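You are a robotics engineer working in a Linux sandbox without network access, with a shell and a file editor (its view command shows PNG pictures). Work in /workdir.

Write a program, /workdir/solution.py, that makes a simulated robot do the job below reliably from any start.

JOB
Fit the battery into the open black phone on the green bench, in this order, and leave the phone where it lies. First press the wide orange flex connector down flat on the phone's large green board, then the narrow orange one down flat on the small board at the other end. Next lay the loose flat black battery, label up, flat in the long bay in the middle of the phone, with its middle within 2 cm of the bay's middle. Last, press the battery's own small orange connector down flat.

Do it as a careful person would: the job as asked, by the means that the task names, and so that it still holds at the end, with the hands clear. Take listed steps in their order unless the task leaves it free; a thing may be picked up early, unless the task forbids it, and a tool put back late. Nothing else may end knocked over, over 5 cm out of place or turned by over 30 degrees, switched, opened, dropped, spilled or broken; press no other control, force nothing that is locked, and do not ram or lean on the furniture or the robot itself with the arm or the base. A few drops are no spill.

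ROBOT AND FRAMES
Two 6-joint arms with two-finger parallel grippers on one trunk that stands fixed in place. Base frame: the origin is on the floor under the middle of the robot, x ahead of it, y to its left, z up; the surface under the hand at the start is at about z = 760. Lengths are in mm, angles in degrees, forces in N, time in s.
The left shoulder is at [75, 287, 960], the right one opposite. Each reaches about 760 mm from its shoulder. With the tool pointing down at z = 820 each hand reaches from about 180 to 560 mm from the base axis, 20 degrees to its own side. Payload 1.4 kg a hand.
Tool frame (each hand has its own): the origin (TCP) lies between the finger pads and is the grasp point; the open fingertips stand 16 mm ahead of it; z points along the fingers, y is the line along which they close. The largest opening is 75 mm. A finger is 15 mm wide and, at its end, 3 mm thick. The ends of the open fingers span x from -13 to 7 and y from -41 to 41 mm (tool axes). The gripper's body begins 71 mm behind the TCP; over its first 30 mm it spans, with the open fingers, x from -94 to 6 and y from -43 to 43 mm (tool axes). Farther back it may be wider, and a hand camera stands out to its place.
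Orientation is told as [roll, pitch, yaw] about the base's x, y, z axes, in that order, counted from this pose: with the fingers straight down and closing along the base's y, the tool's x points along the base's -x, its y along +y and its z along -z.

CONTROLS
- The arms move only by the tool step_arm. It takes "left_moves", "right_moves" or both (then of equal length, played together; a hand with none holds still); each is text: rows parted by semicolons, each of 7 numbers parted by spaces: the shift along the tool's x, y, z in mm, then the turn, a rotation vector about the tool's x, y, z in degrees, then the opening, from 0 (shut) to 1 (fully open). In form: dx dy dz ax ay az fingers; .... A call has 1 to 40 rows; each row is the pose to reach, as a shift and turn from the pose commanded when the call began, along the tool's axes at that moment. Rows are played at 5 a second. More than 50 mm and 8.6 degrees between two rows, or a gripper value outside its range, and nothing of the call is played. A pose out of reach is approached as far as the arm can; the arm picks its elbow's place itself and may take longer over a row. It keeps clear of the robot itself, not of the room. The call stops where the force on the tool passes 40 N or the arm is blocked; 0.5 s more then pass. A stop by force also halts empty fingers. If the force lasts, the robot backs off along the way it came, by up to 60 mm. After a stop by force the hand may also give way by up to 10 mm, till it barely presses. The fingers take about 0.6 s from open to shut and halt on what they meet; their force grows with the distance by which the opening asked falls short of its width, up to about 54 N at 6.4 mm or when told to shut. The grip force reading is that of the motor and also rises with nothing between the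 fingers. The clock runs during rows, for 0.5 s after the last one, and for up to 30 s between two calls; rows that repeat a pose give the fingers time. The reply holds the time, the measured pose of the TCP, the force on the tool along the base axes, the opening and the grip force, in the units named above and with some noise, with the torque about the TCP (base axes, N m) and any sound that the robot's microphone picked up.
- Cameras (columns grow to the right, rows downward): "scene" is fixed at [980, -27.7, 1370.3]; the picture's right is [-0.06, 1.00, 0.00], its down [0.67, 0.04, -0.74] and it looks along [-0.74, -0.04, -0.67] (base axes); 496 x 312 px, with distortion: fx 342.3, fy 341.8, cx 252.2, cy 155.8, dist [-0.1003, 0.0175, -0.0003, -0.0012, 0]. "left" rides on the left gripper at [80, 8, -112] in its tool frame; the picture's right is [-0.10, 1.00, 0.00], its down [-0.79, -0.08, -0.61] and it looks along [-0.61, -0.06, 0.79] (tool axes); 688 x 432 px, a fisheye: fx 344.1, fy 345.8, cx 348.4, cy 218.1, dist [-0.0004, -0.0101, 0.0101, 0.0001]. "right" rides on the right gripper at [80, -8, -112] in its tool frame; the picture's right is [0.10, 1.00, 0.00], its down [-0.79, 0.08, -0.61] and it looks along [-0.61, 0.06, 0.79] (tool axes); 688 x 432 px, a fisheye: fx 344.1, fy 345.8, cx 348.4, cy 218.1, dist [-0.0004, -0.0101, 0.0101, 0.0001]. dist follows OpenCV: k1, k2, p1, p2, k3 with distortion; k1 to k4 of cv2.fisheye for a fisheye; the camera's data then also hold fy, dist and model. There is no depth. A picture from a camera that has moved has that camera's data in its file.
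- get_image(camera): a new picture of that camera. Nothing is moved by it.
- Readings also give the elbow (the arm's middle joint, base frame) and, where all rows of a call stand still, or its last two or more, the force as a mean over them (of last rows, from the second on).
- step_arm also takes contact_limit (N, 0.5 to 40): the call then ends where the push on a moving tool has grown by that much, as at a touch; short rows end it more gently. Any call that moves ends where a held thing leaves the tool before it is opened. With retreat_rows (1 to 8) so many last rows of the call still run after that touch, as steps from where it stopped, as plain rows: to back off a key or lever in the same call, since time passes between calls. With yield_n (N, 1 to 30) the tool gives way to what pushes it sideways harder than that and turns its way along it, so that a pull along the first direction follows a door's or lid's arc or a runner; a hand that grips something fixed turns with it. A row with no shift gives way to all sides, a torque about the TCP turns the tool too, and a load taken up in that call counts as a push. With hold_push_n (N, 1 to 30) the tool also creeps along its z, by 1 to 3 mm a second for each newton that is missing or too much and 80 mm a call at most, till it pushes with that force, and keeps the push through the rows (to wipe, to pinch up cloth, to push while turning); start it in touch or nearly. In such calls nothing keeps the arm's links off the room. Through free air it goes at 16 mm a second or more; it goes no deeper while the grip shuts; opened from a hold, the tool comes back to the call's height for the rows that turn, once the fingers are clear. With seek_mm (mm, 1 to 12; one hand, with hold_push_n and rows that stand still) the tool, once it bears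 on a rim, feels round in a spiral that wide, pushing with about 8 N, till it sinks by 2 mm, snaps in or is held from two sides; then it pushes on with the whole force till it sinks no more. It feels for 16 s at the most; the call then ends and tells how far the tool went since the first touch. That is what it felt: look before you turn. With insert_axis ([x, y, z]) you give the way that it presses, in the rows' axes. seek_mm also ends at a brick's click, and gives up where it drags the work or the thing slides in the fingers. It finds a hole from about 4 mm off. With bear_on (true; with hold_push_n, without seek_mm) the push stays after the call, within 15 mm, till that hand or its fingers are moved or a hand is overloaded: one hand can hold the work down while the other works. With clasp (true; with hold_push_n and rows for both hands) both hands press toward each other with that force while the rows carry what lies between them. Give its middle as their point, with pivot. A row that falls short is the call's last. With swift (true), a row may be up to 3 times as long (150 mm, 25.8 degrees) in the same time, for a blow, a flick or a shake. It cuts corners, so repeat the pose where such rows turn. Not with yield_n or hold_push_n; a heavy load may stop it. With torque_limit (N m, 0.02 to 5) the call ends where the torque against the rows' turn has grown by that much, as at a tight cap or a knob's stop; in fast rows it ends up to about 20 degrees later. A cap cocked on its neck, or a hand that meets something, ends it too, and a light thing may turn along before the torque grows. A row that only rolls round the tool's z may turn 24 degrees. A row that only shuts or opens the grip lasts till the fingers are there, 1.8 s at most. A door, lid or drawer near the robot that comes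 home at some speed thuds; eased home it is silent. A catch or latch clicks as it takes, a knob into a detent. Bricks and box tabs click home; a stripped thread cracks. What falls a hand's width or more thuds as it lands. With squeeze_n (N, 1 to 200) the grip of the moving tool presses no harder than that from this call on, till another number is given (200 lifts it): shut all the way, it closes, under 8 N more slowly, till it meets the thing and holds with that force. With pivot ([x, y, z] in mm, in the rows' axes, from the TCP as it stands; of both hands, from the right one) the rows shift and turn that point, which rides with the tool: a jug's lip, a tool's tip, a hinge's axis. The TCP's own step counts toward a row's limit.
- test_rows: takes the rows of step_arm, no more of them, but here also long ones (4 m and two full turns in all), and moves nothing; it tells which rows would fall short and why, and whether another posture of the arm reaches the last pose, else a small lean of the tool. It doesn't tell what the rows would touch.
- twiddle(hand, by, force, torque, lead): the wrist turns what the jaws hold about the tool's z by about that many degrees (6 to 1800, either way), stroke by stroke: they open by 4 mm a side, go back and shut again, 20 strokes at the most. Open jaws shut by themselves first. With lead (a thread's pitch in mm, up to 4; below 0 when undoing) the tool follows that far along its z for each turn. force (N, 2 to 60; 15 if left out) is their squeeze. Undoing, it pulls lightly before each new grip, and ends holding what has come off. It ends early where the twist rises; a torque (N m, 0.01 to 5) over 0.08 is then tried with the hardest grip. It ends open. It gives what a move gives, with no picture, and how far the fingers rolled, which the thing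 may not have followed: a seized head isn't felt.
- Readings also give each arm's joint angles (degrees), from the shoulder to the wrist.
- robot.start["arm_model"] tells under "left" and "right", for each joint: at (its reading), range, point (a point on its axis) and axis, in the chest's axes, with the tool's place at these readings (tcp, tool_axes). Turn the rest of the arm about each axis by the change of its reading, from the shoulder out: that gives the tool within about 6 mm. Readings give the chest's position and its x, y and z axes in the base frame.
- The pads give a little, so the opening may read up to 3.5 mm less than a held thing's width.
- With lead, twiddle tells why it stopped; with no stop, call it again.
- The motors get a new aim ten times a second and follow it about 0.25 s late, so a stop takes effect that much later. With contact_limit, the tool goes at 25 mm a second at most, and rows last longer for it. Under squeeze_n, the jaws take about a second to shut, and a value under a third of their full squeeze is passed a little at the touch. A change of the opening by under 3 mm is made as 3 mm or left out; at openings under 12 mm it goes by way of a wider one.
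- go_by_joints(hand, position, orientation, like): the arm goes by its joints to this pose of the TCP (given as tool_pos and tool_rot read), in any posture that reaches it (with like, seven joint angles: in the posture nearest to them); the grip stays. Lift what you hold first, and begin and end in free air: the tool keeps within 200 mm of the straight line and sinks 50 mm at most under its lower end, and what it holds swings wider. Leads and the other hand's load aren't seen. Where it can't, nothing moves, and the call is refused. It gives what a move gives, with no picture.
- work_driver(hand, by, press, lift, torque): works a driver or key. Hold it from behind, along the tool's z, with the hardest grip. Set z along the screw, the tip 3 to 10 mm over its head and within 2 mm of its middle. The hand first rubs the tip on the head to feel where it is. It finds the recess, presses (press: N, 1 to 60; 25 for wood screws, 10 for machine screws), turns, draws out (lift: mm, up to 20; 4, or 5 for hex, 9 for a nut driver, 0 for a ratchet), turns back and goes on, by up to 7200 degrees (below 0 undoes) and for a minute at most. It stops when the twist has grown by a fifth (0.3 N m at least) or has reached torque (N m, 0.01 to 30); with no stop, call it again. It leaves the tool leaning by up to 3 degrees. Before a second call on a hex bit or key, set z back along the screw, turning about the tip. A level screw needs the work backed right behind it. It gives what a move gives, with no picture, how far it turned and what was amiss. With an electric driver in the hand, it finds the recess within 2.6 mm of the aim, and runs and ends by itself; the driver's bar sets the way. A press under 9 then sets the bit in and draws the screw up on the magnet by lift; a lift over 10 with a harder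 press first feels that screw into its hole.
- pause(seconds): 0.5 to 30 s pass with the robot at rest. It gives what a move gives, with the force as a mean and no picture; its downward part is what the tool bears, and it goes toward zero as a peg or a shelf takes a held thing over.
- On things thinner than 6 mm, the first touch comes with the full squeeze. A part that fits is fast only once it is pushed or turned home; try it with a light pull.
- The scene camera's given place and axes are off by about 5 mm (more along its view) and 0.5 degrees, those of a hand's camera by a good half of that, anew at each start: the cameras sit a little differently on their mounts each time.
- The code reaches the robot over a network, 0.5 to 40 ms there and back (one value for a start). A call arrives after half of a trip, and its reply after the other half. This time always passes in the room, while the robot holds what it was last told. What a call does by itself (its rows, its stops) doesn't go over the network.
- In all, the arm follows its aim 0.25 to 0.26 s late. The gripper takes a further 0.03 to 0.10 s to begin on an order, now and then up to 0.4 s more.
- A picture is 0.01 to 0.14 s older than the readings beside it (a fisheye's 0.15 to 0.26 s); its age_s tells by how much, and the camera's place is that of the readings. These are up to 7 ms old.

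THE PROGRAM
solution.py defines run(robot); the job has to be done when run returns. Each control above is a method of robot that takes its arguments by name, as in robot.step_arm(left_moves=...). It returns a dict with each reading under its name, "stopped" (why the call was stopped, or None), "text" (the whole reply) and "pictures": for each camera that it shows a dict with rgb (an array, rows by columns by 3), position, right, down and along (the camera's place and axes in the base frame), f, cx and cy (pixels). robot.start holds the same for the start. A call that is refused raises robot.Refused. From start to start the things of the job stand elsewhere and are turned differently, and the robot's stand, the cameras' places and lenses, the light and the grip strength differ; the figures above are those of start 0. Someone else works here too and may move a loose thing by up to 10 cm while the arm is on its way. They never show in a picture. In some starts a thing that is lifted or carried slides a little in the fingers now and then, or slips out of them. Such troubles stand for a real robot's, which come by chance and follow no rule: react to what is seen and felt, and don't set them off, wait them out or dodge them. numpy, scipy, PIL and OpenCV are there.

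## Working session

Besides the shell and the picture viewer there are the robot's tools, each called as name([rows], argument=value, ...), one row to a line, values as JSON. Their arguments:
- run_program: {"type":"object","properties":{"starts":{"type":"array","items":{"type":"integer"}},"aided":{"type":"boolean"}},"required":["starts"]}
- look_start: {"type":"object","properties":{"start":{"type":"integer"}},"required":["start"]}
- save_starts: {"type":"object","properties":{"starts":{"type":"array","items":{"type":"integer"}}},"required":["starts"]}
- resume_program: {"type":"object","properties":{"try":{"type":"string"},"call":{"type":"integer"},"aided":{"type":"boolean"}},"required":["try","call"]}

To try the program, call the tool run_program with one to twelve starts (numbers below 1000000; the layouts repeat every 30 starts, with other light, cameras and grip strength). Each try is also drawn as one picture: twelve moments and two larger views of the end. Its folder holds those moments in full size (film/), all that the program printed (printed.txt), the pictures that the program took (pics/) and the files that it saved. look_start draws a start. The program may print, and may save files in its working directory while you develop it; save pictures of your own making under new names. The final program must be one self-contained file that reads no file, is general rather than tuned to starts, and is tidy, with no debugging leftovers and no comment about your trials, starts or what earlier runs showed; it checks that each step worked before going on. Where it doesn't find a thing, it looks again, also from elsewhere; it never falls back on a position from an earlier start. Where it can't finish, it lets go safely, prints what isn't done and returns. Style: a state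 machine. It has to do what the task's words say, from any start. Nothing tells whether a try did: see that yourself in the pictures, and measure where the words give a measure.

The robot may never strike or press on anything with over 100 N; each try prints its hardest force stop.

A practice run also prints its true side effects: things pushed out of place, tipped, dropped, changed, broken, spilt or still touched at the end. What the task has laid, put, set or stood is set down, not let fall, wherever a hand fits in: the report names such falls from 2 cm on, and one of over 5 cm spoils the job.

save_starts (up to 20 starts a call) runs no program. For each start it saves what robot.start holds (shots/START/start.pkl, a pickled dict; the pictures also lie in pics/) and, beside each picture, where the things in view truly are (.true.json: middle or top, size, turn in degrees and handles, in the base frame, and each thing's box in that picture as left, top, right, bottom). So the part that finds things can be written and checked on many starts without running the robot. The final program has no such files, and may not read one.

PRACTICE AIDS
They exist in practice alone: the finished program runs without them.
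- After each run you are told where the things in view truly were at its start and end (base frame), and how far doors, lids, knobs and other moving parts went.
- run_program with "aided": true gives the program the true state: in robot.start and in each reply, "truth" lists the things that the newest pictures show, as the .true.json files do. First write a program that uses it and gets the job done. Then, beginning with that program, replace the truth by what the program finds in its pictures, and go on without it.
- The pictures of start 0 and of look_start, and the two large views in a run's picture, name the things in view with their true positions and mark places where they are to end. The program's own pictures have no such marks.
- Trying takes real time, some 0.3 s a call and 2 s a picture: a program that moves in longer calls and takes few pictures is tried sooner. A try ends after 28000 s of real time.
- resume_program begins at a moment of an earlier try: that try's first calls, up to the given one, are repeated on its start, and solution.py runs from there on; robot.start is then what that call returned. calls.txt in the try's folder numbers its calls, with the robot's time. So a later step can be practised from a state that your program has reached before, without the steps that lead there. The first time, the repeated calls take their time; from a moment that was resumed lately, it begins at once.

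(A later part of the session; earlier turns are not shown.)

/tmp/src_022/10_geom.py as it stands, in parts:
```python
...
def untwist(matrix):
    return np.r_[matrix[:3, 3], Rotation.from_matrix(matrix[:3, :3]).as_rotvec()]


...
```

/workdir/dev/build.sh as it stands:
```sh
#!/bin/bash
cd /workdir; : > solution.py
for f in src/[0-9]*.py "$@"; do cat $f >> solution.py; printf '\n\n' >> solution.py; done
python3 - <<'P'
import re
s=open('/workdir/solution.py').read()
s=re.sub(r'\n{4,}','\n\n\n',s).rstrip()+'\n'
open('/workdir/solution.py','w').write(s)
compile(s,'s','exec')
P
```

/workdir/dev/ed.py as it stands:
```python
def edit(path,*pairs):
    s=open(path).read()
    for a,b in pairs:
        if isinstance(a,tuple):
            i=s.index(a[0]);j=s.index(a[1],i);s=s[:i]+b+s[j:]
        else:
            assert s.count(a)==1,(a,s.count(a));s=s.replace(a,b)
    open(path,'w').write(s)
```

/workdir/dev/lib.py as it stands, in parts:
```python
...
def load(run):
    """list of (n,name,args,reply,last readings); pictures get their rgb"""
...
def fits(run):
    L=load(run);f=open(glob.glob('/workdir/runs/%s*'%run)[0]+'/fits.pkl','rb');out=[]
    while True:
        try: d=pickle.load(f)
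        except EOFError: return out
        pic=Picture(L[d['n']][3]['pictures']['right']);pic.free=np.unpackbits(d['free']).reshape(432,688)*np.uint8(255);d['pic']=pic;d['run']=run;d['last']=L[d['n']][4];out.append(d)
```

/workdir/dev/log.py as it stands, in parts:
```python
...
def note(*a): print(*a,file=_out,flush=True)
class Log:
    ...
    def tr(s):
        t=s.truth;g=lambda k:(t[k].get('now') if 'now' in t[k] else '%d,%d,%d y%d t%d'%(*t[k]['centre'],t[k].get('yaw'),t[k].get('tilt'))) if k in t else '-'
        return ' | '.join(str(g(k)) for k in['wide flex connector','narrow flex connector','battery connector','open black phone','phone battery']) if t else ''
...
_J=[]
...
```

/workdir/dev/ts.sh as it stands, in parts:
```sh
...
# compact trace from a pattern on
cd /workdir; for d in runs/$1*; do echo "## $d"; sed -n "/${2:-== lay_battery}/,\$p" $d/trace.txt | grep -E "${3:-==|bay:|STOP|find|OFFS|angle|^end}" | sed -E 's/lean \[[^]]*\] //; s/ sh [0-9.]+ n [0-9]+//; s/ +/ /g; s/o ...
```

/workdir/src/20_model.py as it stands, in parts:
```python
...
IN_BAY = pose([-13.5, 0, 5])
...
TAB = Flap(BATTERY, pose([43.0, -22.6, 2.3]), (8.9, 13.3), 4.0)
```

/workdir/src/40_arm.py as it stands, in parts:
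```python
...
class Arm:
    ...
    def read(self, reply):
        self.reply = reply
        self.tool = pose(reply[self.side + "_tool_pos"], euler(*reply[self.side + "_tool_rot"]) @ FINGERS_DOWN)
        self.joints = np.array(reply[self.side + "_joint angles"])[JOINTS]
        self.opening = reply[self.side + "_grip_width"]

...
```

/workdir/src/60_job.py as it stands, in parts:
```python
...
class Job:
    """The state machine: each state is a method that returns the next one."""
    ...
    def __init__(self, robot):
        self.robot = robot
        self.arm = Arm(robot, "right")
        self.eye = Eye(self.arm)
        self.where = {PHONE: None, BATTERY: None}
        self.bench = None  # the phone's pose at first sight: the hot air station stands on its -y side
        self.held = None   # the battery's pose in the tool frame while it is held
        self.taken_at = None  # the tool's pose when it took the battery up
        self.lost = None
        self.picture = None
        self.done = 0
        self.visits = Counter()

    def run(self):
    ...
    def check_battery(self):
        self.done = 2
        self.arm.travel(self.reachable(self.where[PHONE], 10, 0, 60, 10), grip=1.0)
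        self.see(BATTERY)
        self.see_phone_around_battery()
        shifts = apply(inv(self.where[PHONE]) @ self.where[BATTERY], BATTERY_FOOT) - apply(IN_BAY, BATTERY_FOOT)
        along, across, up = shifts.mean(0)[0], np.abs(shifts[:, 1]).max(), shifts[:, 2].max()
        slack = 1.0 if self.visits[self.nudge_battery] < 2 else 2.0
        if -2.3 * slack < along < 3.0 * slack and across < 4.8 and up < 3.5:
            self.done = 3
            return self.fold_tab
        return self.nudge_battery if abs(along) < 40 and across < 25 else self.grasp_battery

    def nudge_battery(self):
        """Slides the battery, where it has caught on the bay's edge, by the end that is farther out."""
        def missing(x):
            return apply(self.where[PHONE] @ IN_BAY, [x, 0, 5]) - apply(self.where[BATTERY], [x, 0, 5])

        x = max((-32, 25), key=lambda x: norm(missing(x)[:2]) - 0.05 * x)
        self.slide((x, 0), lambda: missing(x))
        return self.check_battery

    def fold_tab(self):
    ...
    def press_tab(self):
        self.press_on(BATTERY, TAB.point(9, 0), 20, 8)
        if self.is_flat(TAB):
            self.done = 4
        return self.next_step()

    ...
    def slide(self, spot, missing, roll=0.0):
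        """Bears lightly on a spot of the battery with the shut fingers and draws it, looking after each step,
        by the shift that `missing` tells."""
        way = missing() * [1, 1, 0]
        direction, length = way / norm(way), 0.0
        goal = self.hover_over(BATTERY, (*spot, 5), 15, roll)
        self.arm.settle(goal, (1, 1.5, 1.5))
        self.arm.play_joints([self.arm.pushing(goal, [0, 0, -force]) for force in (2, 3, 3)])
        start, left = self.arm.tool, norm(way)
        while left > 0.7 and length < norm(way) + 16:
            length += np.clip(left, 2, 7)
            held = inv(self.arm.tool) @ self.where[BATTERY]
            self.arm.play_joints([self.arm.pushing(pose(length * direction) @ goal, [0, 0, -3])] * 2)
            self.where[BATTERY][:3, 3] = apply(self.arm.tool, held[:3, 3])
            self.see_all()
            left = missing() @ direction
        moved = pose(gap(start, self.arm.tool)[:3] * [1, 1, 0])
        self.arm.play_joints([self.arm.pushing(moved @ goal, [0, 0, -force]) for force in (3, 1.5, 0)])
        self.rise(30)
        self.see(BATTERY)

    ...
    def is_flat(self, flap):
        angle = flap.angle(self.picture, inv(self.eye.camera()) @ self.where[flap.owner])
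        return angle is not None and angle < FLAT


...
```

run_program(starts=[0,12,13,15], aided=true)

```text
start 0: the program ran to its end; ended at 168 s after 146 calls; force stops 0; side effects: none; picture: runs/023_start0/film.png
truly, at the start (base frame, mm): wide flex connector middle [500.0, -107.0, 770.0], turned to 24.1 degrees (shut 0.0, open 100.0); narrow flex connector middle [432.0, -184.0, 770.0], turned to 22.0 degrees (shut 0.0, open 100.0); phone battery middle [594.0, -41.0, 762.0], turned -135.0 degrees; open black phone middle [473.0, -131.0, 766.0], turned -136.0 degrees; antenna lead middle [286.0, -228.0, 761.0]; charging board middle [417.0, -176.0, 767.0], turned -136.0 degrees; insulating tape roll middle [376.0, -332.0, 768.0], turned -135.0 degrees; screw tray middle [303.0, -380.0, 769.0], turned -135.0 degrees; pry stick middle [379.0, -367.0, 762.0], turned -29.0 degrees; packed screen guard middle [475.0, -129.0, 761.0], turned -136.0 degrees; main board middle [513.0, -93.0, 768.0], turned -138.0 degrees; cross-head precision screwdriver middle [370.0, -476.0, 767.0], turned -140.0 degrees; opening pick middle [293.0, -476.0, 761.0], turned -135.0 degrees; station power switch middle [627.0, -132.0, 859.0], turned to -11.0 degrees (shut -11.0, open 11.0); star precision screwdriver middle [393.0, -505.0, 767.0], turned -136.0 degrees; opening pick middle [272.0, -503.0, 761.0], turned -85.0 degrees
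truly, at the end (base frame, mm): wide flex connector middle [501.0, -106.0, 768.0], turned to 1.4 degrees (shut 0.0, open 100.0); narrow flex connector middle [433.0, -184.0, 768.0], turned to 1.6 degrees (shut 0.0, open 100.0); phone battery middle [462.0, -141.0, 769.0], turned -137.0 degrees; open black phone middle [474.0, -131.0, 766.0], turned -136.0 degrees; battery connector middle [515.0, -123.0, 769.0], turned to -0.0 degrees (shut 0.0, open 100.0); station power switch middle [627.0, -132.0, 859.0], turned to -11.0 degrees (shut -11.0, open 11.0); main board middle [514.0, -92.0, 767.0], turned -138.0 degrees; air dial middle [619.0, -127.0, 800.0], turned to 135.0 degrees (shut 0.0, open 270.0); packed screen guard middle [475.0, -129.0, 761.0], turned -136.0 degrees; heat dial middle [654.0, -92.0, 800.0], turned to 135.0 degrees (shut 0.0, open 270.0); charging board middle [418.0, -176.0, 767.0], turned -136.0 degrees; front camera module middle [438.0, -225.0, 762.0], turned -135.0 degrees; hot air station middle [759.0, -176.0, 844.0], turned -135.0 degrees; insulating tape roll middle [376.0, -332.0, 768.0], turned -135.0 degrees; antenna lead middle [286.0, -228.0, 761.0]; back cover middle [626.0, -357.0, 761.0], turned -132.0 degrees
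truly, parts that move: wide flex connector turns from 0 (shut) to 100 (open) degrees: 24.1 at the start, 1.2 to 24.1 on the way, 1.4 at the end; narrow flex connector turns from 0 (shut) to 100 (open) degrees: 22 at the start, 0.4 to 22 on the way, 1.6 at the end; station power switch turns from -11 (shut) to 11 (open) degrees: -11 at the start, -11 to -11 on the way, -11 at the end; spare socket switch turns from -11 (shut) to 11 (open) degrees: -11 at the start, -11 to -11 on the way, -11 at the end; air dial turns from 0 (shut) to 270 (open) degrees: 135 at the start, 135 to 135 on the way, 135 at the end; heat dial turns from 0 (shut) to 270 (open) degrees: 135 at the start, 135 to 135 on the way, 135 at the end; charger socket switch turns from -11 (shut) to 11 (open) degrees: 11 at the start, 11 to 11 on the way, 11 at the end; tweezer arm turns from 0 (shut) to 4 (open) degrees: -0 at the start, -0 to -0 on the way, -0 at the end
Trouble at press_narrow: the phone has moved.
Trouble at lay_battery: harness drop.
The battery is fitted.

start 12: the program ran to its end; ended at 158 s after 131 calls; force stops 0; side effects: none; picture: runs/023_start12/film.png
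truly, at the start (base frame, mm): wide flex connector middle [429.0, -36.0, 770.0], turned to 24.1 degrees (shut 0.0, open 100.0); narrow flex connector middle [362.0, -113.0, 770.0], turned to 22.0 degrees (shut 0.0, open 100.0); phone battery middle [471.0, 79.0, 762.0], turned -135.0 degrees; open black phone middle [402.0, -61.0, 766.0], turned -136.0 degrees; battery connector middle [521.0, 97.0, 769.0], turned to 55.0 degrees (shut 0.0, open 100.0); front camera module middle [367.0, -154.0, 762.0], turned -135.0 degrees; USB plug middle [410.0, 258.0, 745.0], turned -47.0 degrees; insulating tape roll middle [306.0, -261.0, 768.0], turned -135.0 degrees; charging board middle [346.0, -106.0, 767.0], turned -136.0 degrees; phone charger middle [442.0, 288.0, 745.0], turned -47.0 degrees; pry stick middle [309.0, -297.0, 762.0], turned -29.0 degrees; main board middle [442.0, -22.0, 768.0], turned -138.0 degrees; antenna lead middle [215.0, -157.0, 761.0]; packed screen guard middle [404.0, -59.0, 761.0], turned -136.0 degrees; screw tray middle [233.0, -310.0, 769.0], turned -135.0 degrees; charger socket switch middle [415.0, 337.0, 739.0], turned to 11.0 degrees (shut -11.0, open 11.0)
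truly, at the end (base frame, mm): wide flex connector middle [431.0, -35.0, 768.0], turned to 1.5 degrees (shut 0.0, open 100.0); narrow flex connector middle [362.0, -113.0, 768.0], turned to 1.6 degrees (shut 0.0, open 100.0); phone battery middle [392.0, -71.0, 769.0], turned -137.0 degrees; open black phone middle [403.0, -60.0, 766.0], turned -136.0 degrees; battery connector middle [445.0, -53.0, 769.0], turned to -0.0 degrees (shut 0.0, open 100.0); station power switch middle [556.0, -61.0, 859.0], turned to -11.0 degrees (shut -11.0, open 11.0); main board middle [443.0, -22.0, 767.0], turned -138.0 degrees; packed screen guard middle [405.0, -59.0, 761.0], turned -136.0 degrees; air dial middle [549.0, -57.0, 800.0], turned to 135.0 degrees (shut 0.0, open 270.0); heat dial middle [584.0, -22.0, 800.0], turned to 135.0 degrees (shut 0.0, open 270.0); charging board middle [347.0, -105.0, 767.0], turned -136.0 degrees; front camera module middle [367.0, -154.0, 762.0], turned -135.0 degrees; hot air station middle [688.0, -105.0, 844.0], turned -135.0 degrees; insulating tape roll middle [306.0, -261.0, 768.0], turned -135.0 degrees; antenna lead middle [215.0, -157.0, 761.0]; back cover middle [555.0, -286.0, 761.0], turned -132.0 degrees
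truly, parts that move: wide flex connector turns from 0 (shut) to 100 (open) degrees: 24.1 at the start, 1.2 to 24.1 on the way, 1.5 at the end; narrow flex connector turns from 0 (shut) to 100 (open) degrees: 22 at the start, 0.3 to 22 on the way, 1.6 at the end; battery connector turns from 0 (shut) to 100 (open) degrees: 55 at the start, -0 to 55 on the way, -0 at the end; charger socket switch turns from -11 (shut) to 11 (open) degrees: 11 at the start, 11 to 11 on the way, 11 at the end; air dial turns from 0 (shut) to 270 (open) degrees: 135 at the start, 135 to 135 on the way, 135 at the end; spare socket switch turns from -11 (shut) to 11 (open) degrees: -11 at the start, -11 to -11 on the way, -11 at the end; station power switch turns from -11 (shut) to 11 (open) degrees: -11 at the start, -11 to -11 on the way, -11 at the end; tweezer arm turns from 0 (shut) to 4 (open) degrees: -0 at the start, -0 to -0 on the way, -0 at the end
Trouble at grasp_battery: the battery has moved.
Trouble at lay_battery: harness drop.
The battery is fitted.

start 13: the program ran to its end; ended at 200 s after 181 calls; force stops 0; side effects: none; picture: runs/023_start13/film.png
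truly, at the start (base frame, mm): wide flex connector middle [465.0, -71.0, 770.0], turned to 24.1 degrees (shut 0.0, open 100.0); narrow flex connector middle [397.0, -148.0, 770.0], turned to 22.0 degrees (shut 0.0, open 100.0); phone battery middle [544.0, 43.0, 762.0], turned -135.0 degrees; open black phone middle [437.0, -96.0, 766.0], turned -136.0 degrees; charging board middle [382.0, -141.0, 767.0], turned -136.0 degrees; front camera module middle [402.0, -189.0, 762.0], turned -135.0 degrees; packed screen guard middle [440.0, -94.0, 761.0], turned -136.0 degrees; antenna lead middle [251.0, -192.0, 761.0]; insulating tape roll middle [341.0, -296.0, 768.0], turned -135.0 degrees; main board middle [478.0, -57.0, 768.0], turned -138.0 degrees; pry stick middle [344.0, -332.0, 762.0], turned -29.0 degrees; station power switch middle [591.0, -96.0, 859.0], turned to -11.0 degrees (shut -11.0, open 11.0); screw tray middle [268.0, -345.0, 769.0], turned -135.0 degrees; USB plug middle [446.0, 223.0, 745.0], turned -47.0 degrees; air dial middle [584.0, -92.0, 800.0], turned to 135.0 degrees (shut 0.0, open 270.0); phone charger middle [478.0, 253.0, 745.0], turned -47.0 degrees
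truly, at the end (base frame, mm): wide flex connector middle [469.0, -68.0, 768.0], turned to 1.5 degrees (shut 0.0, open 100.0); narrow flex connector middle [400.0, -146.0, 768.0], turned to 1.7 degrees (shut 0.0, open 100.0); phone battery middle [430.0, -103.0, 769.0], turned -137.0 degrees; open black phone middle [441.0, -93.0, 766.0], turned -136.0 degrees; battery connector middle [483.0, -85.0, 769.0], turned to -0.0 degrees (shut 0.0, open 100.0); station power switch middle [591.0, -96.0, 859.0], turned to -11.0 degrees (shut -11.0, open 11.0); main board middle [482.0, -54.0, 767.0], turned -139.0 degrees; air dial middle [584.0, -92.0, 800.0], turned to 135.0 degrees (shut 0.0, open 270.0); packed screen guard middle [441.0, -93.0, 761.0], turned -136.0 degrees; heat dial middle [619.0, -57.0, 800.0], turned to 135.0 degrees (shut 0.0, open 270.0); charging board middle [385.0, -138.0, 767.0], turned -136.0 degrees; front camera module middle [402.0, -189.0, 762.0], turned -135.0 degrees; hot air station middle [723.0, -141.0, 844.0], turned -135.0 degrees; insulating tape roll middle [341.0, -296.0, 768.0], turned -135.0 degrees; antenna lead middle [251.0, -192.0, 761.0]; back cover middle [590.0, -322.0, 761.0], turned -132.0 degrees
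truly, parts that move: wide flex connector turns from 0 (shut) to 100 (open) degrees: 24.1 at the start, 1.2 to 24.1 on the way, 1.5 at the end; narrow flex connector turns from 0 (shut) to 100 (open) degrees: 22 at the start, 0.7 to 22 on the way, 1.7 at the end; station power switch turns from -11 (shut) to 11 (open) degrees: -11 at the start, -11 to -11 on the way, -11 at the end; air dial turns from 0 (shut) to 270 (open) degrees: 135 at the start, 135 to 135 on the way, 135 at the end; heat dial turns from 0 (shut) to 270 (open) degrees: 135 at the start, 135 to 135 on the way, 135 at the end; spare socket switch turns from -11 (shut) to 11 (open) degrees: -11 at the start, -11 to -11 on the way, -11 at the end; charger socket switch turns from -11 (shut) to 11 (open) degrees: 11 at the start, 11 to 11 on the way, 11 at the end; tweezer arm turns from 0 (shut) to 4 (open) degrees: -0 at the start, -0 to -0 on the way, -0 at the end
Trouble at press_wide: the phone has moved.
Trouble at lay_battery: harness drop.
The battery is fitted.

start 15: the program ran to its end; ended at 315 s after 293 calls; force stops 0; side effects: none; picture: runs/023_start15/film.png
truly, at the start (base frame, mm): wide flex connector middle [394.0, -71.0, 770.0], turned to 24.1 degrees (shut 0.0, open 100.0); narrow flex connector middle [326.0, -148.0, 770.0], turned to 22.0 degrees (shut 0.0, open 100.0); phone battery middle [465.0, 38.0, 762.0], turned -135.0 degrees; open black phone middle [367.0, -96.0, 766.0], turned -136.0 degrees; USB plug middle [375.0, 223.0, 745.0], turned -47.0 degrees; charging board middle [311.0, -141.0, 767.0], turned -136.0 degrees; front camera module middle [332.0, -189.0, 762.0], turned -135.0 degrees; phone charger middle [407.0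, 253.0, 745.0], turned -47.0 degrees; packed screen guard middle [369.0, -94.0, 761.0], turned -136.0 degrees; main board middle [407.0, -57.0, 768.0], turned -138.0 degrees; station power switch middle [521.0, -96.0, 859.0], turned to -11.0 degrees (shut -11.0, open 11.0); antenna lead middle [180.0, -192.0, 761.0]; insulating tape roll middle [270.0, -296.0, 768.0], turned -135.0 degrees; charger socket switch middle [380.0, 301.0, 739.0], turned to 11.0 degrees (shut -11.0, open 11.0); spare socket switch middle [365.0, 317.0, 739.0], turned to -11.0 degrees (shut -11.0, open 11.0); air dial middle [513.0, -92.0, 800.0], turned to 135.0 degrees (shut 0.0, open 270.0)
truly, at the end (base frame, mm): wide flex connector middle [401.0, -68.0, 768.0], turned to 1.4 degrees (shut 0.0, open 100.0); narrow flex connector middle [333.0, -146.0, 768.0], turned to 1.8 degrees (shut 0.0, open 100.0); phone battery middle [366.0, -105.0, 767.0], turned -134.0 degrees; open black phone middle [374.0, -93.0, 766.0], turned -136.0 degrees; battery connector middle [418.0, -84.0, 768.0], turned to 8.8 degrees (shut 0.0, open 100.0); station power switch middle [521.0, -96.0, 859.0], turned to -11.0 degrees (shut -11.0, open 11.0); main board middle [414.0, -55.0, 767.0], turned -138.0 degrees; air dial middle [513.0, -92.0, 800.0], turned to 135.0 degrees (shut 0.0, open 270.0); packed screen guard middle [372.0, -93.0, 761.0], turned -136.0 degrees; heat dial middle [548.0, -57.0, 800.0], turned to 135.0 degrees (shut 0.0, open 270.0); charging board middle [318.0, -139.0, 767.0], turned -136.0 degrees; front camera module middle [332.0, -189.0, 762.0], turned -135.0 degrees; hot air station middle [653.0, -141.0, 844.0], turned -135.0 degrees; spare socket switch middle [365.0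, 317.0, 739.0], turned to -11.0 degrees (shut -11.0, open 11.0); insulating tape roll middle [270.0, -296.0, 768.0], turned -135.0 degrees; back cover middle [520.0, -322.0, 761.0], turned -132.0 degrees
truly, parts that move: wide flex connector turns from 0 (shut) to 100 (open) degrees: 24.1 at the start, 1 to 24.1 on the way, 1.4 at the end; narrow flex connector turns from 0 (shut) to 100 (open) degrees: 22 at the start, 0.5 to 22 on the way, 1.8 at the end; station power switch turns from -11 (shut) to 11 (open) degrees: -11 at the start, -11 to -11 on the way, -11 at the end; charger socket switch turns from -11 (shut) to 11 (open) degrees: 11 at the start, 11 to 11 on the way, 11 at the end; spare socket switch turns from -11 (shut) to 11 (open) degrees: -11 at the start, -11 to -11 on the way, -11 at the end; air dial turns from 0 (shut) to 270 (open) degrees: 135 at the start, 135 to 135 on the way, 135 at the end; tweezer arm turns from 0 (shut) to 4 (open) degrees: -0 at the start, -0 to -0 on the way, -0 at the end; heat dial turns from 0 (shut) to 270 (open) degrees: 135 at the start, 135 to 135 on the way, 135 at the end
Trouble at lay_battery: harness drop.
Giving up at check_battery.
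Not done: press the battery connector.
```

```bash
cd /workdir; sed -n '/HARNESS (.drop/,$p' runs/023_start15/trace.txt | grep -E "==|bay:|angle|heard|STOP" | sed -E 's/lean \[[^]]*\] //; s/ sh [0-9.]+ n [0-9]+//; s/ +/ /g; s/open [0-9.]+$//' | cut -c1-120; ls runs/023_start15/pics | tail -5
```

```text
== HARNESS ('drop', 20, 12, 8)
81 == recover 1.4 | 1.5 | 54.9 | 368,-95,766 y-136 t0 | 357,-84,772 y-129 t2 
82 == find_battery 1.4 | 1.5 | 54.9 | 368,-95,766 y-136 t0 | 357,-84,772 y-129 t2 
87 == check_battery 1.4 | 1.5 | 54.9 | 368,-95,766 y-136 t0 | 357,-84,772 y-129 t2 
 89 P tip [10.7 4. 54.8] bay: 14.5 15.8 2.4 1.1 -0.4 7.1
89 == nudge_battery 1.4 | 1.5 | 54.9 | 368,-95,766 y-136 t0 | 357,-84,772 y-129 t2 
 102 P tip [26.1 18.9 13.6] bay: 14.5 15.9 3.0 1.7 -0.2 7.2
 104 P tip [24. 14.7 13.6] bay: 12.5 12.2 2.9 1.4 -0.3 6.3
 106 P tip [21.9 10.2 13.3] bay: 10.4 7.9 2.8 1.6 -0.2 5.7
 108 P tip [17.6 5. 13. ] bay: 6.2 4.3 1.7 2.3 -1.8 2.9
 110 P tip [10.5 -2.1 11.2] bay: 1.7 -0.8 0.4 -0.5 -0.6 2.5
 112 P tip [10.3 -2.6 11.1] bay: 1.6 -1.2 0.4 -0.9 -0.5 2.5
 114 P tip [ 8.9 -4.4 10.8] bay: 0.8 -2.4 -0.2 -0.5 -1.4 2.4
117 == check_battery 1.2 | 1.6 | 54.8 | 368,-97,766 y-136 t0 | 360,-108,767 y-134 t0 
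 119 P tip [11.3 -2.8 56. ] bay: 1.1 -2.8 -2.3 -0.3 -0.3 1.9
119 == fold_tab 1.2 | 1.6 | 54.8 | 368,-97,766 y-136 t0 | 360,-108,767 y-134 t0 
130 == press_tab 1.2 | 1.6 | 9.5 | 368,-97,766 y-136 t0 | 360,-108,767 y-134 t0 
 angle tab 11.0 1.3 | 1.6 | 8.7 | 369,-96,766 y-136 t0 | 361,-108,767 y-134 t0
146 == check_battery 1.3 | 1.6 | 8.7 | 369,-96,766 y-136 t0 | 361,-108,767 y-134 t0 
 148 P tip [ 9.9 -0.6 59.3] bay: 1.1 -2.7 -2.3 -0.2 -0.2 2.0
148 == fold_tab 1.3 | 1.6 | 8.7 | 369,-96,766 y-136 t0 | 361,-108,767 y-134 t0 
159 == press_tab 1.4 | 1.6 | 8.7 | 369,-96,766 y-136 t0 | 361,-108,767 y-134 t0 
 angle tab 9.0 1.4 | 1.7 | 8.7 | 370,-96,766 y-136 t0 | 362,-107,767 y-134 t0
172 == check_battery 1.4 | 1.7 | 8.7 | 370,-96,766 y-136 t0 | 362,-107,767 y-134 t0 
 174 P tip [ 7.5 0.5 57.8] bay: 1.1 -2.7 -2.5 -0.2 -0.4 1.9
174 == fold_tab 1.4 | 1.7 | 8.7 | 370,-96,766 y-136 t0 | 362,-107,767 y-134 t0 
182 == press_tab 1.4 | 1.7 | 8.8 | 370,-96,766 y-136 t0 | 362,-107,767 y-134 t0 
 angle tab 10.0 1.4 | 1.7 | 8.8 | 371,-95,766 y-136 t0 | 363,-107,767 y-134 t0
199 == check_battery 1.4 | 1.7 | 8.8 | 371,-95,766 y-136 t0 | 363,-107,767 y-134 t0 
 201 P tip [ 9.2 1.3 58.8] bay: 0.9 -2.7 -2.2 0.2 -0.3 2.0
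201 == fold_tab 1.4 | 1.7 | 8.8 | 371,-95,766 y-136 t0 | 363,-107,767 y-134 t0 
211 == press_tab 1.4 | 1.7 | 8.8 | 371,-95,766 y-136 t0 | 363,-107,767 y-134 t0 
 angle tab 11.0 1.4 | 1.8 | 8.8 | 372,-95,766 y-136 t0 | 364,-106,767 y-134 t0
228 == check_battery 1.4 | 1.8 | 8.8 | 372,-95,766 y-136 t0 | 364,-106,767 y-134 t0 
 230 P tip [11.6 -0.2 61. ] bay: 1.0 -2.7 -2.1 0.4 -0.0 2.1
230 == fold_tab 1.4 | 1.8 | 8.8 | 372,-95,766 y-136 t0 | 364,-106,767 y-134 t0 
249 == press_tab 1.4 | 1.8 | 8.8 | 372,-95,766 y-136 t0 | 364,-106,767 y-134 t0 
 angle tab 9.0 1.4 | 1.8 | 8.8 | 373,-94,766 y-136 t0 | 365,-106,767 y-134 t0
266 == check_battery 1.4 | 1.8 | 8.8 | 373,-94,766 y-136 t0 | 365,-106,767 y-134 t0 
 268 P tip [ 7.1 -0.9 58.6] bay: 1.2 -2.7 -2.5 -0.2 -0.4 1.9
268 == fold_tab 1.4 | 1.8 | 8.8 | 373,-94,766 y-136 t0 | 365,-106,767 y-134 t0 
277 == press_tab 1.4 | 1.8 | 8.8 | 373,-94,766 y-136 t0 | 365,-105,767 y-134 t0 
 angle tab 10.0 1.4 | 1.8 | 8.8 | 374,-93,766 y-136 t0 | 366,-105,767 y-134 t0
292 == withdraw 1.4 | 1.8 | 8.8 | 374,-93,766 y-136 t0 | 366,-105,767 y-134 t0 
319_right.png
321_right.json
321_right.png
329_right.json
329_right.png
```

```bash
cd /workdir; ls shots/0 shots/0/pics 2>/dev/null| head -20; python3 - <<'P'
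import json,glob
for f in glob.glob('shots/0/**/*.true.json',recursive=True)[:3]:
    d=json.load(open(f))
    d=d if isinstance(d,list) else d.get('things',d)
    for t in d:
        if any(k in t['name'] for k in('phone','battery','board','guard','flex','bay')) : print({k:v for k,v in t.items() if k!='box'})
    print()
P
```

```text
shots/0:
pics
start.pkl

shots/0/pics:
000_left.json
000_left.png
000_left.true.json
000_right.json
000_right.png
000_right.true.json
000_scene.json
000_scene.png
000_scene.true.json
{'name': 'wide flex connector', 'centre': [500.0, -107.0, 770.0], 'handles': [[502.0, -105.0, 772.0]], 'moves': 'turns', 'axis': [0.69, -0.72, 0.0], 'pivot': [495.0, -110.0, 767.0], 'now': 24.1, 'shut_open': [0.0, 100.0]}
{'name': 'narrow flex connector', 'centre': [432.0, -184.0, 770.0], 'handles': [[431.0, -185.0, 771.0]], 'moves': 'turns', 'axis': [-0.69, 0.72, 0.0], 'pivot': [430.0, -173.0, 767.0], 'now': 22.0, 'shut_open': [0.0, 100.0]}
{'name': 'phone battery', 'centre': [594.0, -41.0, 762.0], 'size': [85.0, 63.0, 5.0], 'yaw': -135.0, 'tilt': 0, 'foot_top_z': [760.0, 765.0]}
{'name': 'open black phone', 'centre': [473.0, -131.0, 766.0], 'size': [164.0, 76.0, 9.0], 'yaw': -136.0, 'tilt': 0, 'foot_top_z': [761.0, 770.0]}
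{'name': 'charging board', 'centre': [417.0, -176.0, 767.0], 'size': [16.0, 52.0, 3.0], 'yaw': -136.0, 'tilt': 0, 'foot_top_z': [765.0, 768.0]}
{'name': 'packed screen guard', 'centre': [475.0, -129.0, 761.0], 'size': [178.0, 100.0, 1.0], 'yaw': -136.0, 'tilt': 0, 'foot_top_z': [760.0, 761.0]}
{'name': 'main board', 'centre': [513.0, -93.0, 768.0], 'size': [45.0, 69.0, 3.0], 'yaw': -138.0, 'tilt': 0, 'foot_top_z': [766.0, 770.0]}

{'name': 'wide flex connector', 'centre': [500.0, -107.0, 770.0], 'handles': [[502.0, -105.0, 772.0]], 'moves': 'turns', 'axis': [0.69, -0.72, 0.0], 'pivot': [495.0, -110.0, 767.0], 'now': 24.1, 'shut_open': [0.0, 100.0]}
{'name': 'narrow flex connector', 'centre': [432.0, -184.0, 770.0], 'handles': [[431.0, -185.0, 771.0]], 'moves': 'turns', 'axis': [-0.69, 0.72, 0.0], 'pivot': [430.0, -173.0, 767.0], 'now': 22.0, 'shut_open': [0.0, 100.0]}
{'name': 'phone battery', 'centre': [594.0, -41.0, 762.0], 'size': [85.0, 63.0, 5.0], 'yaw': -135.0, 'tilt': 0, 'foot_top_z': [760.0, 765.0]}
{'name': 'open black phone', 'centre': [473.0, -131.0, 766.0], 'size': [164.0, 76.0, 9.0], 'yaw': -136.0, 'tilt': 0, 'foot_top_z': [761.0, 770.0]}
{'name': 'charging board', 'centre': [417.0, -176.0, 767.0], 'size': [16.0, 52.0, 3.0], 'yaw': -136.0, 'tilt': 0, 'foot_top_z': [765.0, 768.0]}
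{'name': 'packed screen guard', 'centre': [475.0, -129.0, 761.0], 'size': [178.0, 100.0, 1.0], 'yaw': -136.0, 'tilt': 0, 'foot_top_z': [760.0, 761.0]}
{'name': 'main board', 'centre': [513.0, -93.0, 768.0], 'size': [45.0, 69.0, 3.0], 'yaw': -138.0, 'tilt': 0, 'foot_top_z': [766.0, 770.0]}

{'name': 'wide flex connector', 'centre': [500.0, -107.0, 770.0], 'handles': [[502.0, -105.0, 772.0]], 'moves': 'turns', 'axis': [0.69, -0.72, 0.0], 'pivot': [495.0, -110.0, 767.0], 'now': 24.1, 'shut_open': [0.0, 100.0]}
{'name': 'narrow flex connector', 'centre': [432.0, -184.0, 770.0], 'handles': [[431.0, -185.0, 771.0]], 'moves': 'turns', 'axis': [-0.69, 0.72, 0.0], 'pivot': [430.0, -173.0, 767.0], 'now': 22.0, 'shut_open': [0.0, 100.0]}
{'name': 'phone battery', 'centre': [594.0, -41.0, 762.0], 'size': [85.0, 63.0, 5.0], 'yaw': -135.0, 'tilt': 0, 'foot_top_z': [760.0, 765.0]}
{'name': 'open black phone', 'centre': [473.0, -131.0, 766.0], 'size': [164.0, 76.0, 9.0], 'yaw': -136.0, 'tilt': 0, 'foot_top_z': [761.0, 770.0]}
{'name': 'charging board', 'centre': [417.0, -176.0, 767.0], 'size': [16.0, 52.0, 3.0], 'yaw': -136.0, 'tilt': 0, 'foot_top_z': [765.0, 768.0]}
{'name': 'packed screen guard', 'centre': [475.0, -129.0, 761.0], 'size': [178.0, 100.0, 1.0], 'yaw': -136.0, 'tilt': 0, 'foot_top_z': [760.0, 761.0]}
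{'name': 'main board', 'centre': [513.0, -93.0, 768.0], 'size': [45.0, 69.0, 3.0], 'yaw': -138.0, 'tilt': 0, 'foot_top_z': [766.0, 770.0]}
```

View /workdir/runs/023_start15/film.png

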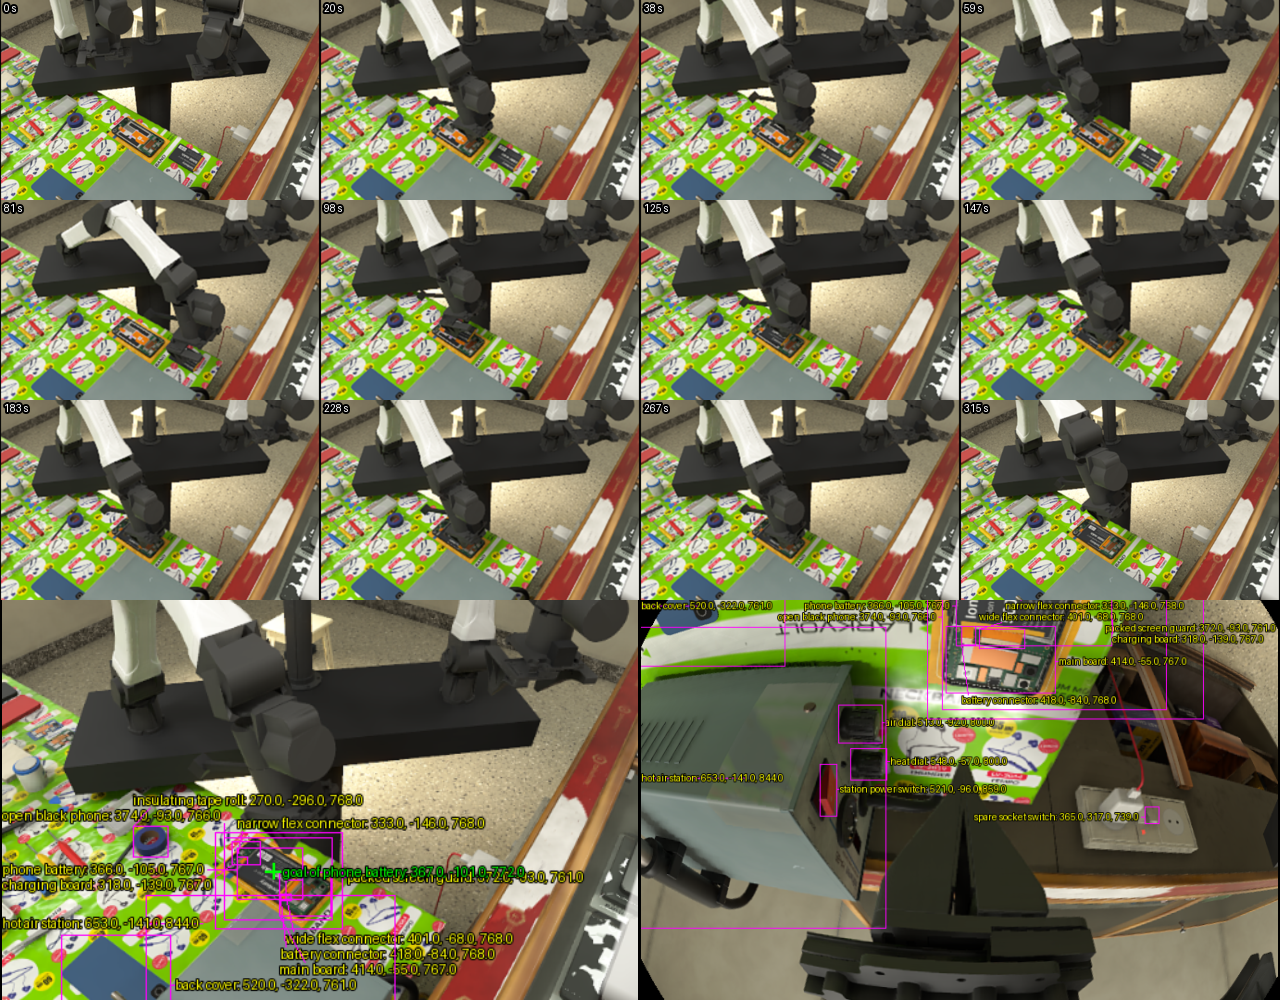

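```bash
cd /workdir; cat > dev/z1.py <<'P'
exec(open('dev/lib.py').read())
runs=[os.path.basename(r) for p in sys.argv[1:] for r in sorted(glob.glob('runs/%s*'%p))]
for r in runs:
    f='runs/%s/fits.pkl'%r
    if not os.path.exists(f): continue
    F=[];h=open(f,'rb')
    try:
        while 1:F.append(pickle.load(h))
    except EOFError: pass
    last=None
    for b,p in zip(F,F[1:]):
        if b['n']==p['n'] and b['thing']=='B' and p['thing']=='P' and b['on'] and not b['held']:
            t=p['truth'];P,B=t['open black phone'],t['phone battery']
            rel=inv(IN_BAY)@inv(p['seen'])@b['seen'];v=untwist(rel);v[3:]=np.degrees(v[3:])
            if abs(v[0])>8 or abs(v[1])>8 or inv(p['seen'])[2,3]<120: continue
            key=(tuple(B['centre']),B['tilt'])
            if key==last: continue
            last=key
            print(r,b['n'],' '.join('%5.1f'%x for x in v),'| z',B['centre'][2],B.get('foot_top_z'),'t',B['tilt'],'yaw',B['yaw']-P['yaw'],'Pz',P['centre'][2])
P
python3 dev/z1.py 01 02
```

```text
019_start17 148  -3.2   1.0  -1.3  -0.2  -0.9  -0.3 | z 768.0 [765.0, 771.0] t 1 yaw 0.0 Pz 766.0
019_start3 93  -0.6  -0.1  -0.7  -0.7  -2.7  -0.0 | z 769.0 [766.0, 771.0] t 0 yaw 0.0 Pz 766.0
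020_start14 112  -2.9  -4.1  -1.4  -0.2  -1.3  -0.7 | z 768.0 [765.0, 771.0] t 1 yaw 0.0 Pz 766.0
020_start14 174  -2.5  -4.1  -1.8   0.5  -1.2  -0.6 | z 768.0 [765.0, 771.0] t 1 yaw 0.0 Pz 766.0
020_start14 226  -2.7  -4.1  -2.1   0.3  -1.8  -0.8 | z 768.0 [765.0, 771.0] t 1 yaw 0.0 Pz 766.0
020_start20 112  -0.5  -0.0  -1.3  -1.1  -3.4  -0.0 | z 769.0 [766.0, 771.0] t 0 yaw 0.0 Pz 766.0
020_start21 117  -4.8  -0.0  -0.7  -0.9  -0.2  -0.2 | z 769.0 [765.0, 773.0] t 2 yaw 0.0 Pz 766.0
020_start21 172  -4.1  -0.1  -0.9  -1.1  -0.9  -0.2 | z 768.0 [765.0, 771.0] t 1 yaw 0.0 Pz 766.0
020_start21 188  -4.1  -0.1  -1.1  -0.8  -1.0  -0.2 | z 768.0 [765.0, 771.0] t 1 yaw 0.0 Pz 766.0
020_start21 211  -3.8  -0.1  -1.3  -1.0  -1.2  -0.2 | z 768.0 [765.0, 771.0] t 1 yaw 0.0 Pz 766.0
020_start28 123  -0.9  -0.3  -0.5  -0.8  -3.0   0.2 | z 769.0 [766.0, 771.0] t 0 yaw 0.0 Pz 766.0
020_start29 115  -0.7  -0.2  -0.6  -0.8  -2.7  -0.0 | z 769.0 [766.0, 771.0] t 0 yaw 0.0 Pz 766.0
020_start9 103  -3.1   0.0  -0.6  -1.1  -2.6  -0.2 | z 769.0 [766.0, 771.0] t 0 yaw 0.0 Pz 766.0
021_start10 78   7.7   7.1   4.0   4.9  -0.6   4.9 | z 771.0 [765.0, 777.0] t 5 yaw 4.0 Pz 766.0
021_start10 98  -0.2   2.0   1.6   0.8   1.1   2.9 | z 769.0 [766.0, 771.0] t 0 yaw 2.0 Pz 766.0
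021_start10 121  -1.8  -0.4   1.8   1.1   1.4   2.2 | z 769.0 [766.0, 771.0] t 0 yaw 2.0 Pz 766.0
021_start10 150  -0.8   0.1   1.2   1.2   1.2  -3.3 | z 769.0 [766.0, 771.0] t 0 yaw -4.0 Pz 766.0
021_start11 104  -0.1   0.2  -0.3  -0.1  -0.0  -3.6 | z 769.0 [766.0, 771.0] t 0 yaw -4.0 Pz 766.0
021_start2 81   3.4   0.5   0.3   0.6  -0.3   0.0 | z 768.0 [765.0, 771.0] t 1 yaw -1.0 Pz 766.0
021_start2 107  -1.1  -0.2   0.9   0.8   1.0   0.5 | z 769.0 [766.0, 771.0] t 0 yaw 0.0 Pz 766.0
021_start2 132  -1.3  -0.2   1.6   1.3  -0.6   0.7 | z 769.0 [766.0, 771.0] t 0 yaw 0.0 Pz 766.0
021_start2 134  -1.2  -0.1   1.6   1.5  -0.7   0.6 | z 769.0 [766.0, 771.0] t 0 yaw 0.0 Pz 766.0
021_start2 140  -1.2   0.0   1.4   1.3  -0.3  -0.2 | z 769.0 [766.0, 771.0] t 0 yaw -1.0 Pz 766.0
021_start4 77  -7.0   0.2  -0.7  -0.2   1.9   0.4 | z 769.0 [765.0, 773.0] t 2 yaw 0.0 Pz 766.0
021_start4 90  -6.8   0.2  -0.1  -0.2   2.5   0.6 | z 769.0 [765.0, 773.0] t 2 yaw 0.0 Pz 766.0
021_start4 92  -4.3  -0.2  -0.8   0.1   1.7   0.5 | z 768.0 [765.0, 771.0] t 1 yaw 0.0 Pz 766.0
021_start4 94  -0.0   0.1  -0.2  -0.2   0.1   1.7 | z 769.0 [766.0, 771.0] t 0 yaw 1.0 Pz 766.0
022_start35 90  -0.0  -0.1  -0.3   0.1   0.1   0.1 | z 769.0 [766.0, 771.0] t 0 yaw 0.0 Pz 766.0
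022_start39 89  -0.5  -0.0  -0.8   0.2  -0.4  -0.2 | z 769.0 [766.0, 771.0] t 0 yaw 0.0 Pz 766.0
022_start44 99  -0.5   0.2   0.2   0.4   0.6   0.6 | z 769.0 [766.0, 771.0] t 0 yaw 0.0 Pz 766.0
022_start47 151  -0.1   0.2  -0.4   0.4   0.1   0.1 | z 769.0 [766.0, 771.0] t 0 yaw 0.0 Pz 766.0
022_start51 91  -0.4   0.1  -0.7  -0.2  -0.1  -0.2 | z 769.0 [766.0, 771.0] t 0 yaw 0.0 Pz 766.0
022_start58 132  -0.9   0.2   0.9   0.6   0.9   0.1 | z 769.0 [766.0, 771.0] t 0 yaw 0.0 Pz 766.0
023_start0 121  -0.2  -0.2  -0.1   0.0  -0.0  -0.2 | z 769.0 [766.0, 771.0] t 0 yaw 0.0 Pz 766.0
023_start12 107  -0.2   0.1  -0.3   0.2   0.3  -0.0 | z 769.0 [766.0, 771.0] t 0 yaw 0.0 Pz 766.0
023_start13 122  -1.7   0.0   1.9   1.1   1.7   0.0 | z 769.0 [766.0, 771.0] t 0 yaw -1.0 Pz 766.0
023_start13 147  -1.5  -0.0   1.4   2.5  -0.4   0.2 | z 769.0 [766.0, 771.0] t 0 yaw -1.0 Pz 766.0
023_start13 149  -1.4   0.1   0.8   3.2  -0.1   0.2 | z 769.0 [766.0, 771.0] t 0 yaw -1.0 Pz 766.0
023_start13 151  -1.2   0.2   0.8   3.1  -0.2   0.2 | z 769.0 [766.0, 771.0] t 0 yaw -1.0 Pz 766.0
023_start15 119   1.1  -2.8  -2.3  -0.3  -0.3   1.9 | z 767.0 [765.0, 769.0] t 0 yaw 2.0 Pz 766.0
023_start15 148   1.1  -2.7  -2.3  -0.2  -0.2   2.0 | z 767.0 [765.0, 769.0] t 0 yaw 2.0 Pz 766.0
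023_start15 174   1.1  -2.7  -2.5  -0.2  -0.4   1.9 | z 767.0 [765.0, 769.0] t 0 yaw 2.0 Pz 766.0
023_start15 201   0.9  -2.7  -2.2   0.2  -0.3   2.0 | z 767.0 [765.0, 769.0] t 0 yaw 2.0 Pz 766.0
023_start15 230   1.0  -2.7  -2.1   0.4  -0.0   2.1 | z 767.0 [765.0, 769.0] t 0 yaw 2.0 Pz 766.0
023_start15 268   1.2  -2.7  -2.5  -0.2  -0.4   1.9 | z 767.0 [765.0, 769.0] t 0 yaw 2.0 Pz 766.0
```

```bash
cd /workdir; python3 - <<'P'
import sys; sys.path.insert(0,'dev')
from ed import edit
edit('src/60_job.py',
 ("        self.done = 0\n","        self.done = 0\n        self.tab_blocked = False\n"),
 ("""        slack = 1.0 if self.visits[self.nudge_battery] < 2 else 2.0
        if -2.3 * slack < along < 3.0 * slack and across < 4.8 and up < 3.5:
""","""        slack = 0.4 if self.tab_blocked else 1.0 if self.visits[self.nudge_battery] < 2 else 2.0
        if -2.3 * slack < along < 3.0 * slack and across < 4.8 * min(slack, 1) and up < 3.5:
"""),
 ("""        self.slide((x, 0), lambda: missing(x))
""","""        self.slide((x, 0), lambda: missing(x))
        self.tab_blocked = False
"""),
 ("""        if self.is_flat(TAB):
            self.done = 4
""","""        self.tab_blocked = not self.is_flat(TAB)
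        self.done = 3 if self.tab_blocked else 4
"""),
 ("while left > 0.7 and","while left > 1.2 and"))
P
cat > dev/x7.py <<'P'
def run(robot):
    j=Job(Log(robot));_J.append(j);j.done=2;j.run();note('end',j.robot.n,j.robot.tr(),j.done)
P
dev/build.sh dev/log.py dev/x7.py; grep -n "^ *11[6-9]\b" runs/023_start15/calls.txt | cut -c1-100; head -3 runs/023_start15/calls.txt | cut -c1-150
```

```text
116:116 130.2 s step_arm
117:117 130.2 s get_image
118:118 131.9 s step_arm
119:119 131.9 s get_image
1 3.5 s step_arm
2 4.7 s step_arm
3 5.4 s go_by_joints
```

resume_program(try="023_start15", call=119, aided=true)

```text
start 15: the program ran to its end; ended at 242 s after 101 calls; force stops 0; side effects: none; picture: runs/024_start15/film.png
truly, at the start (base frame, mm): wide flex connector middle [394.0, -71.0, 770.0], turned to 24.1 degrees (shut 0.0, open 100.0); narrow flex connector middle [326.0, -148.0, 770.0], turned to 22.0 degrees (shut 0.0, open 100.0); phone battery middle [465.0, 38.0, 762.0], turned -135.0 degrees; open black phone middle [367.0, -96.0, 766.0], turned -136.0 degrees; USB plug middle [375.0, 223.0, 745.0], turned -47.0 degrees; charging board middle [311.0, -141.0, 767.0], turned -136.0 degrees; front camera module middle [332.0, -189.0, 762.0], turned -135.0 degrees; phone charger middle [407.0, 253.0, 745.0], turned -47.0 degrees; packed screen guard middle [369.0, -94.0, 761.0], turned -136.0 degrees; main board middle [407.0, -57.0, 768.0], turned -138.0 degrees; station power switch middle [521.0, -96.0, 859.0], turned to -11.0 degrees (shut -11.0, open 11.0); antenna lead middle [180.0, -192.0, 761.0]; insulating tape roll middle [270.0, -296.0, 768.0], turned -135.0 degrees; charger socket switch middle [380.0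, 301.0, 739.0], turned to 11.0 degrees (shut -11.0, open 11.0); spare socket switch middle [365.0, 317.0, 739.0], turned to -11.0 degrees (shut -11.0, open 11.0); air dial middle [513.0, -92.0, 800.0], turned to 135.0 degrees (shut 0.0, open 270.0)
truly, at the end (base frame, mm): wide flex connector middle [397.0, -70.0, 768.0], turned to 1.4 degrees (shut 0.0, open 100.0); narrow flex connector middle [328.0, -148.0, 768.0], turned to 1.7 degrees (shut 0.0, open 100.0); phone battery middle [359.0, -105.0, 767.0], turned -135.0 degrees; open black phone middle [369.0, -95.0, 766.0], turned -137.0 degrees; battery connector middle [411.0, -85.0, 768.0], turned to 3.6 degrees (shut 0.0, open 100.0); station power switch middle [521.0, -96.0, 859.0], turned to -11.0 degrees (shut -11.0, open 11.0); main board middle [410.0, -57.0, 767.0], turned -139.0 degrees; packed screen guard middle [370.0, -94.0, 761.0], turned -137.0 degrees; air dial middle [513.0, -92.0, 800.0], turned to 135.0 degrees (shut 0.0, open 270.0); charging board middle [313.0, -140.0, 767.0], turned -137.0 degrees; heat dial middle [548.0, -57.0, 800.0], turned to 135.0 degrees (shut 0.0, open 270.0); front camera module middle [332.0, -189.0, 762.0], turned -135.0 degrees; hot air station middle [653.0, -141.0, 844.0], turned -135.0 degrees; insulating tape roll middle [270.0, -296.0, 768.0], turned -135.0 degrees; spare socket switch middle [365.0, 317.0, 739.0], turned to -11.0 degrees (shut -11.0, open 11.0); antenna lead middle [180.0, -192.0, 761.0]
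truly, parts that move: wide flex connector turns from 0 (shut) to 100 (open) degrees: 24.1 at the start, 1 to 24.1 on the way, 1.4 at the end; narrow flex connector turns from 0 (shut) to 100 (open) degrees: 22 at the start, 0.5 to 22 on the way, 1.7 at the end; station power switch turns from -11 (shut) to 11 (open) degrees: -11 at the start, -11 to -11 on the way, -11 at the end; charger socket switch turns from -11 (shut) to 11 (open) degrees: 11 at the start, 11 to 11 on the way, 11 at the end; spare socket switch turns from -11 (shut) to 11 (open) degrees: -11 at the start, -11 to -11 on the way, -11 at the end; air dial turns from 0 (shut) to 270 (open) degrees: 135 at the start, 135 to 135 on the way, 135 at the end; tweezer arm turns from 0 (shut) to 4 (open) degrees: -0 at the start, -0 to -0 on the way, -0 at the end; heat dial turns from 0 (shut) to 270 (open) degrees: 135 at the start, 135 to 135 on the way, 135 at the end
The battery is fitted.
```

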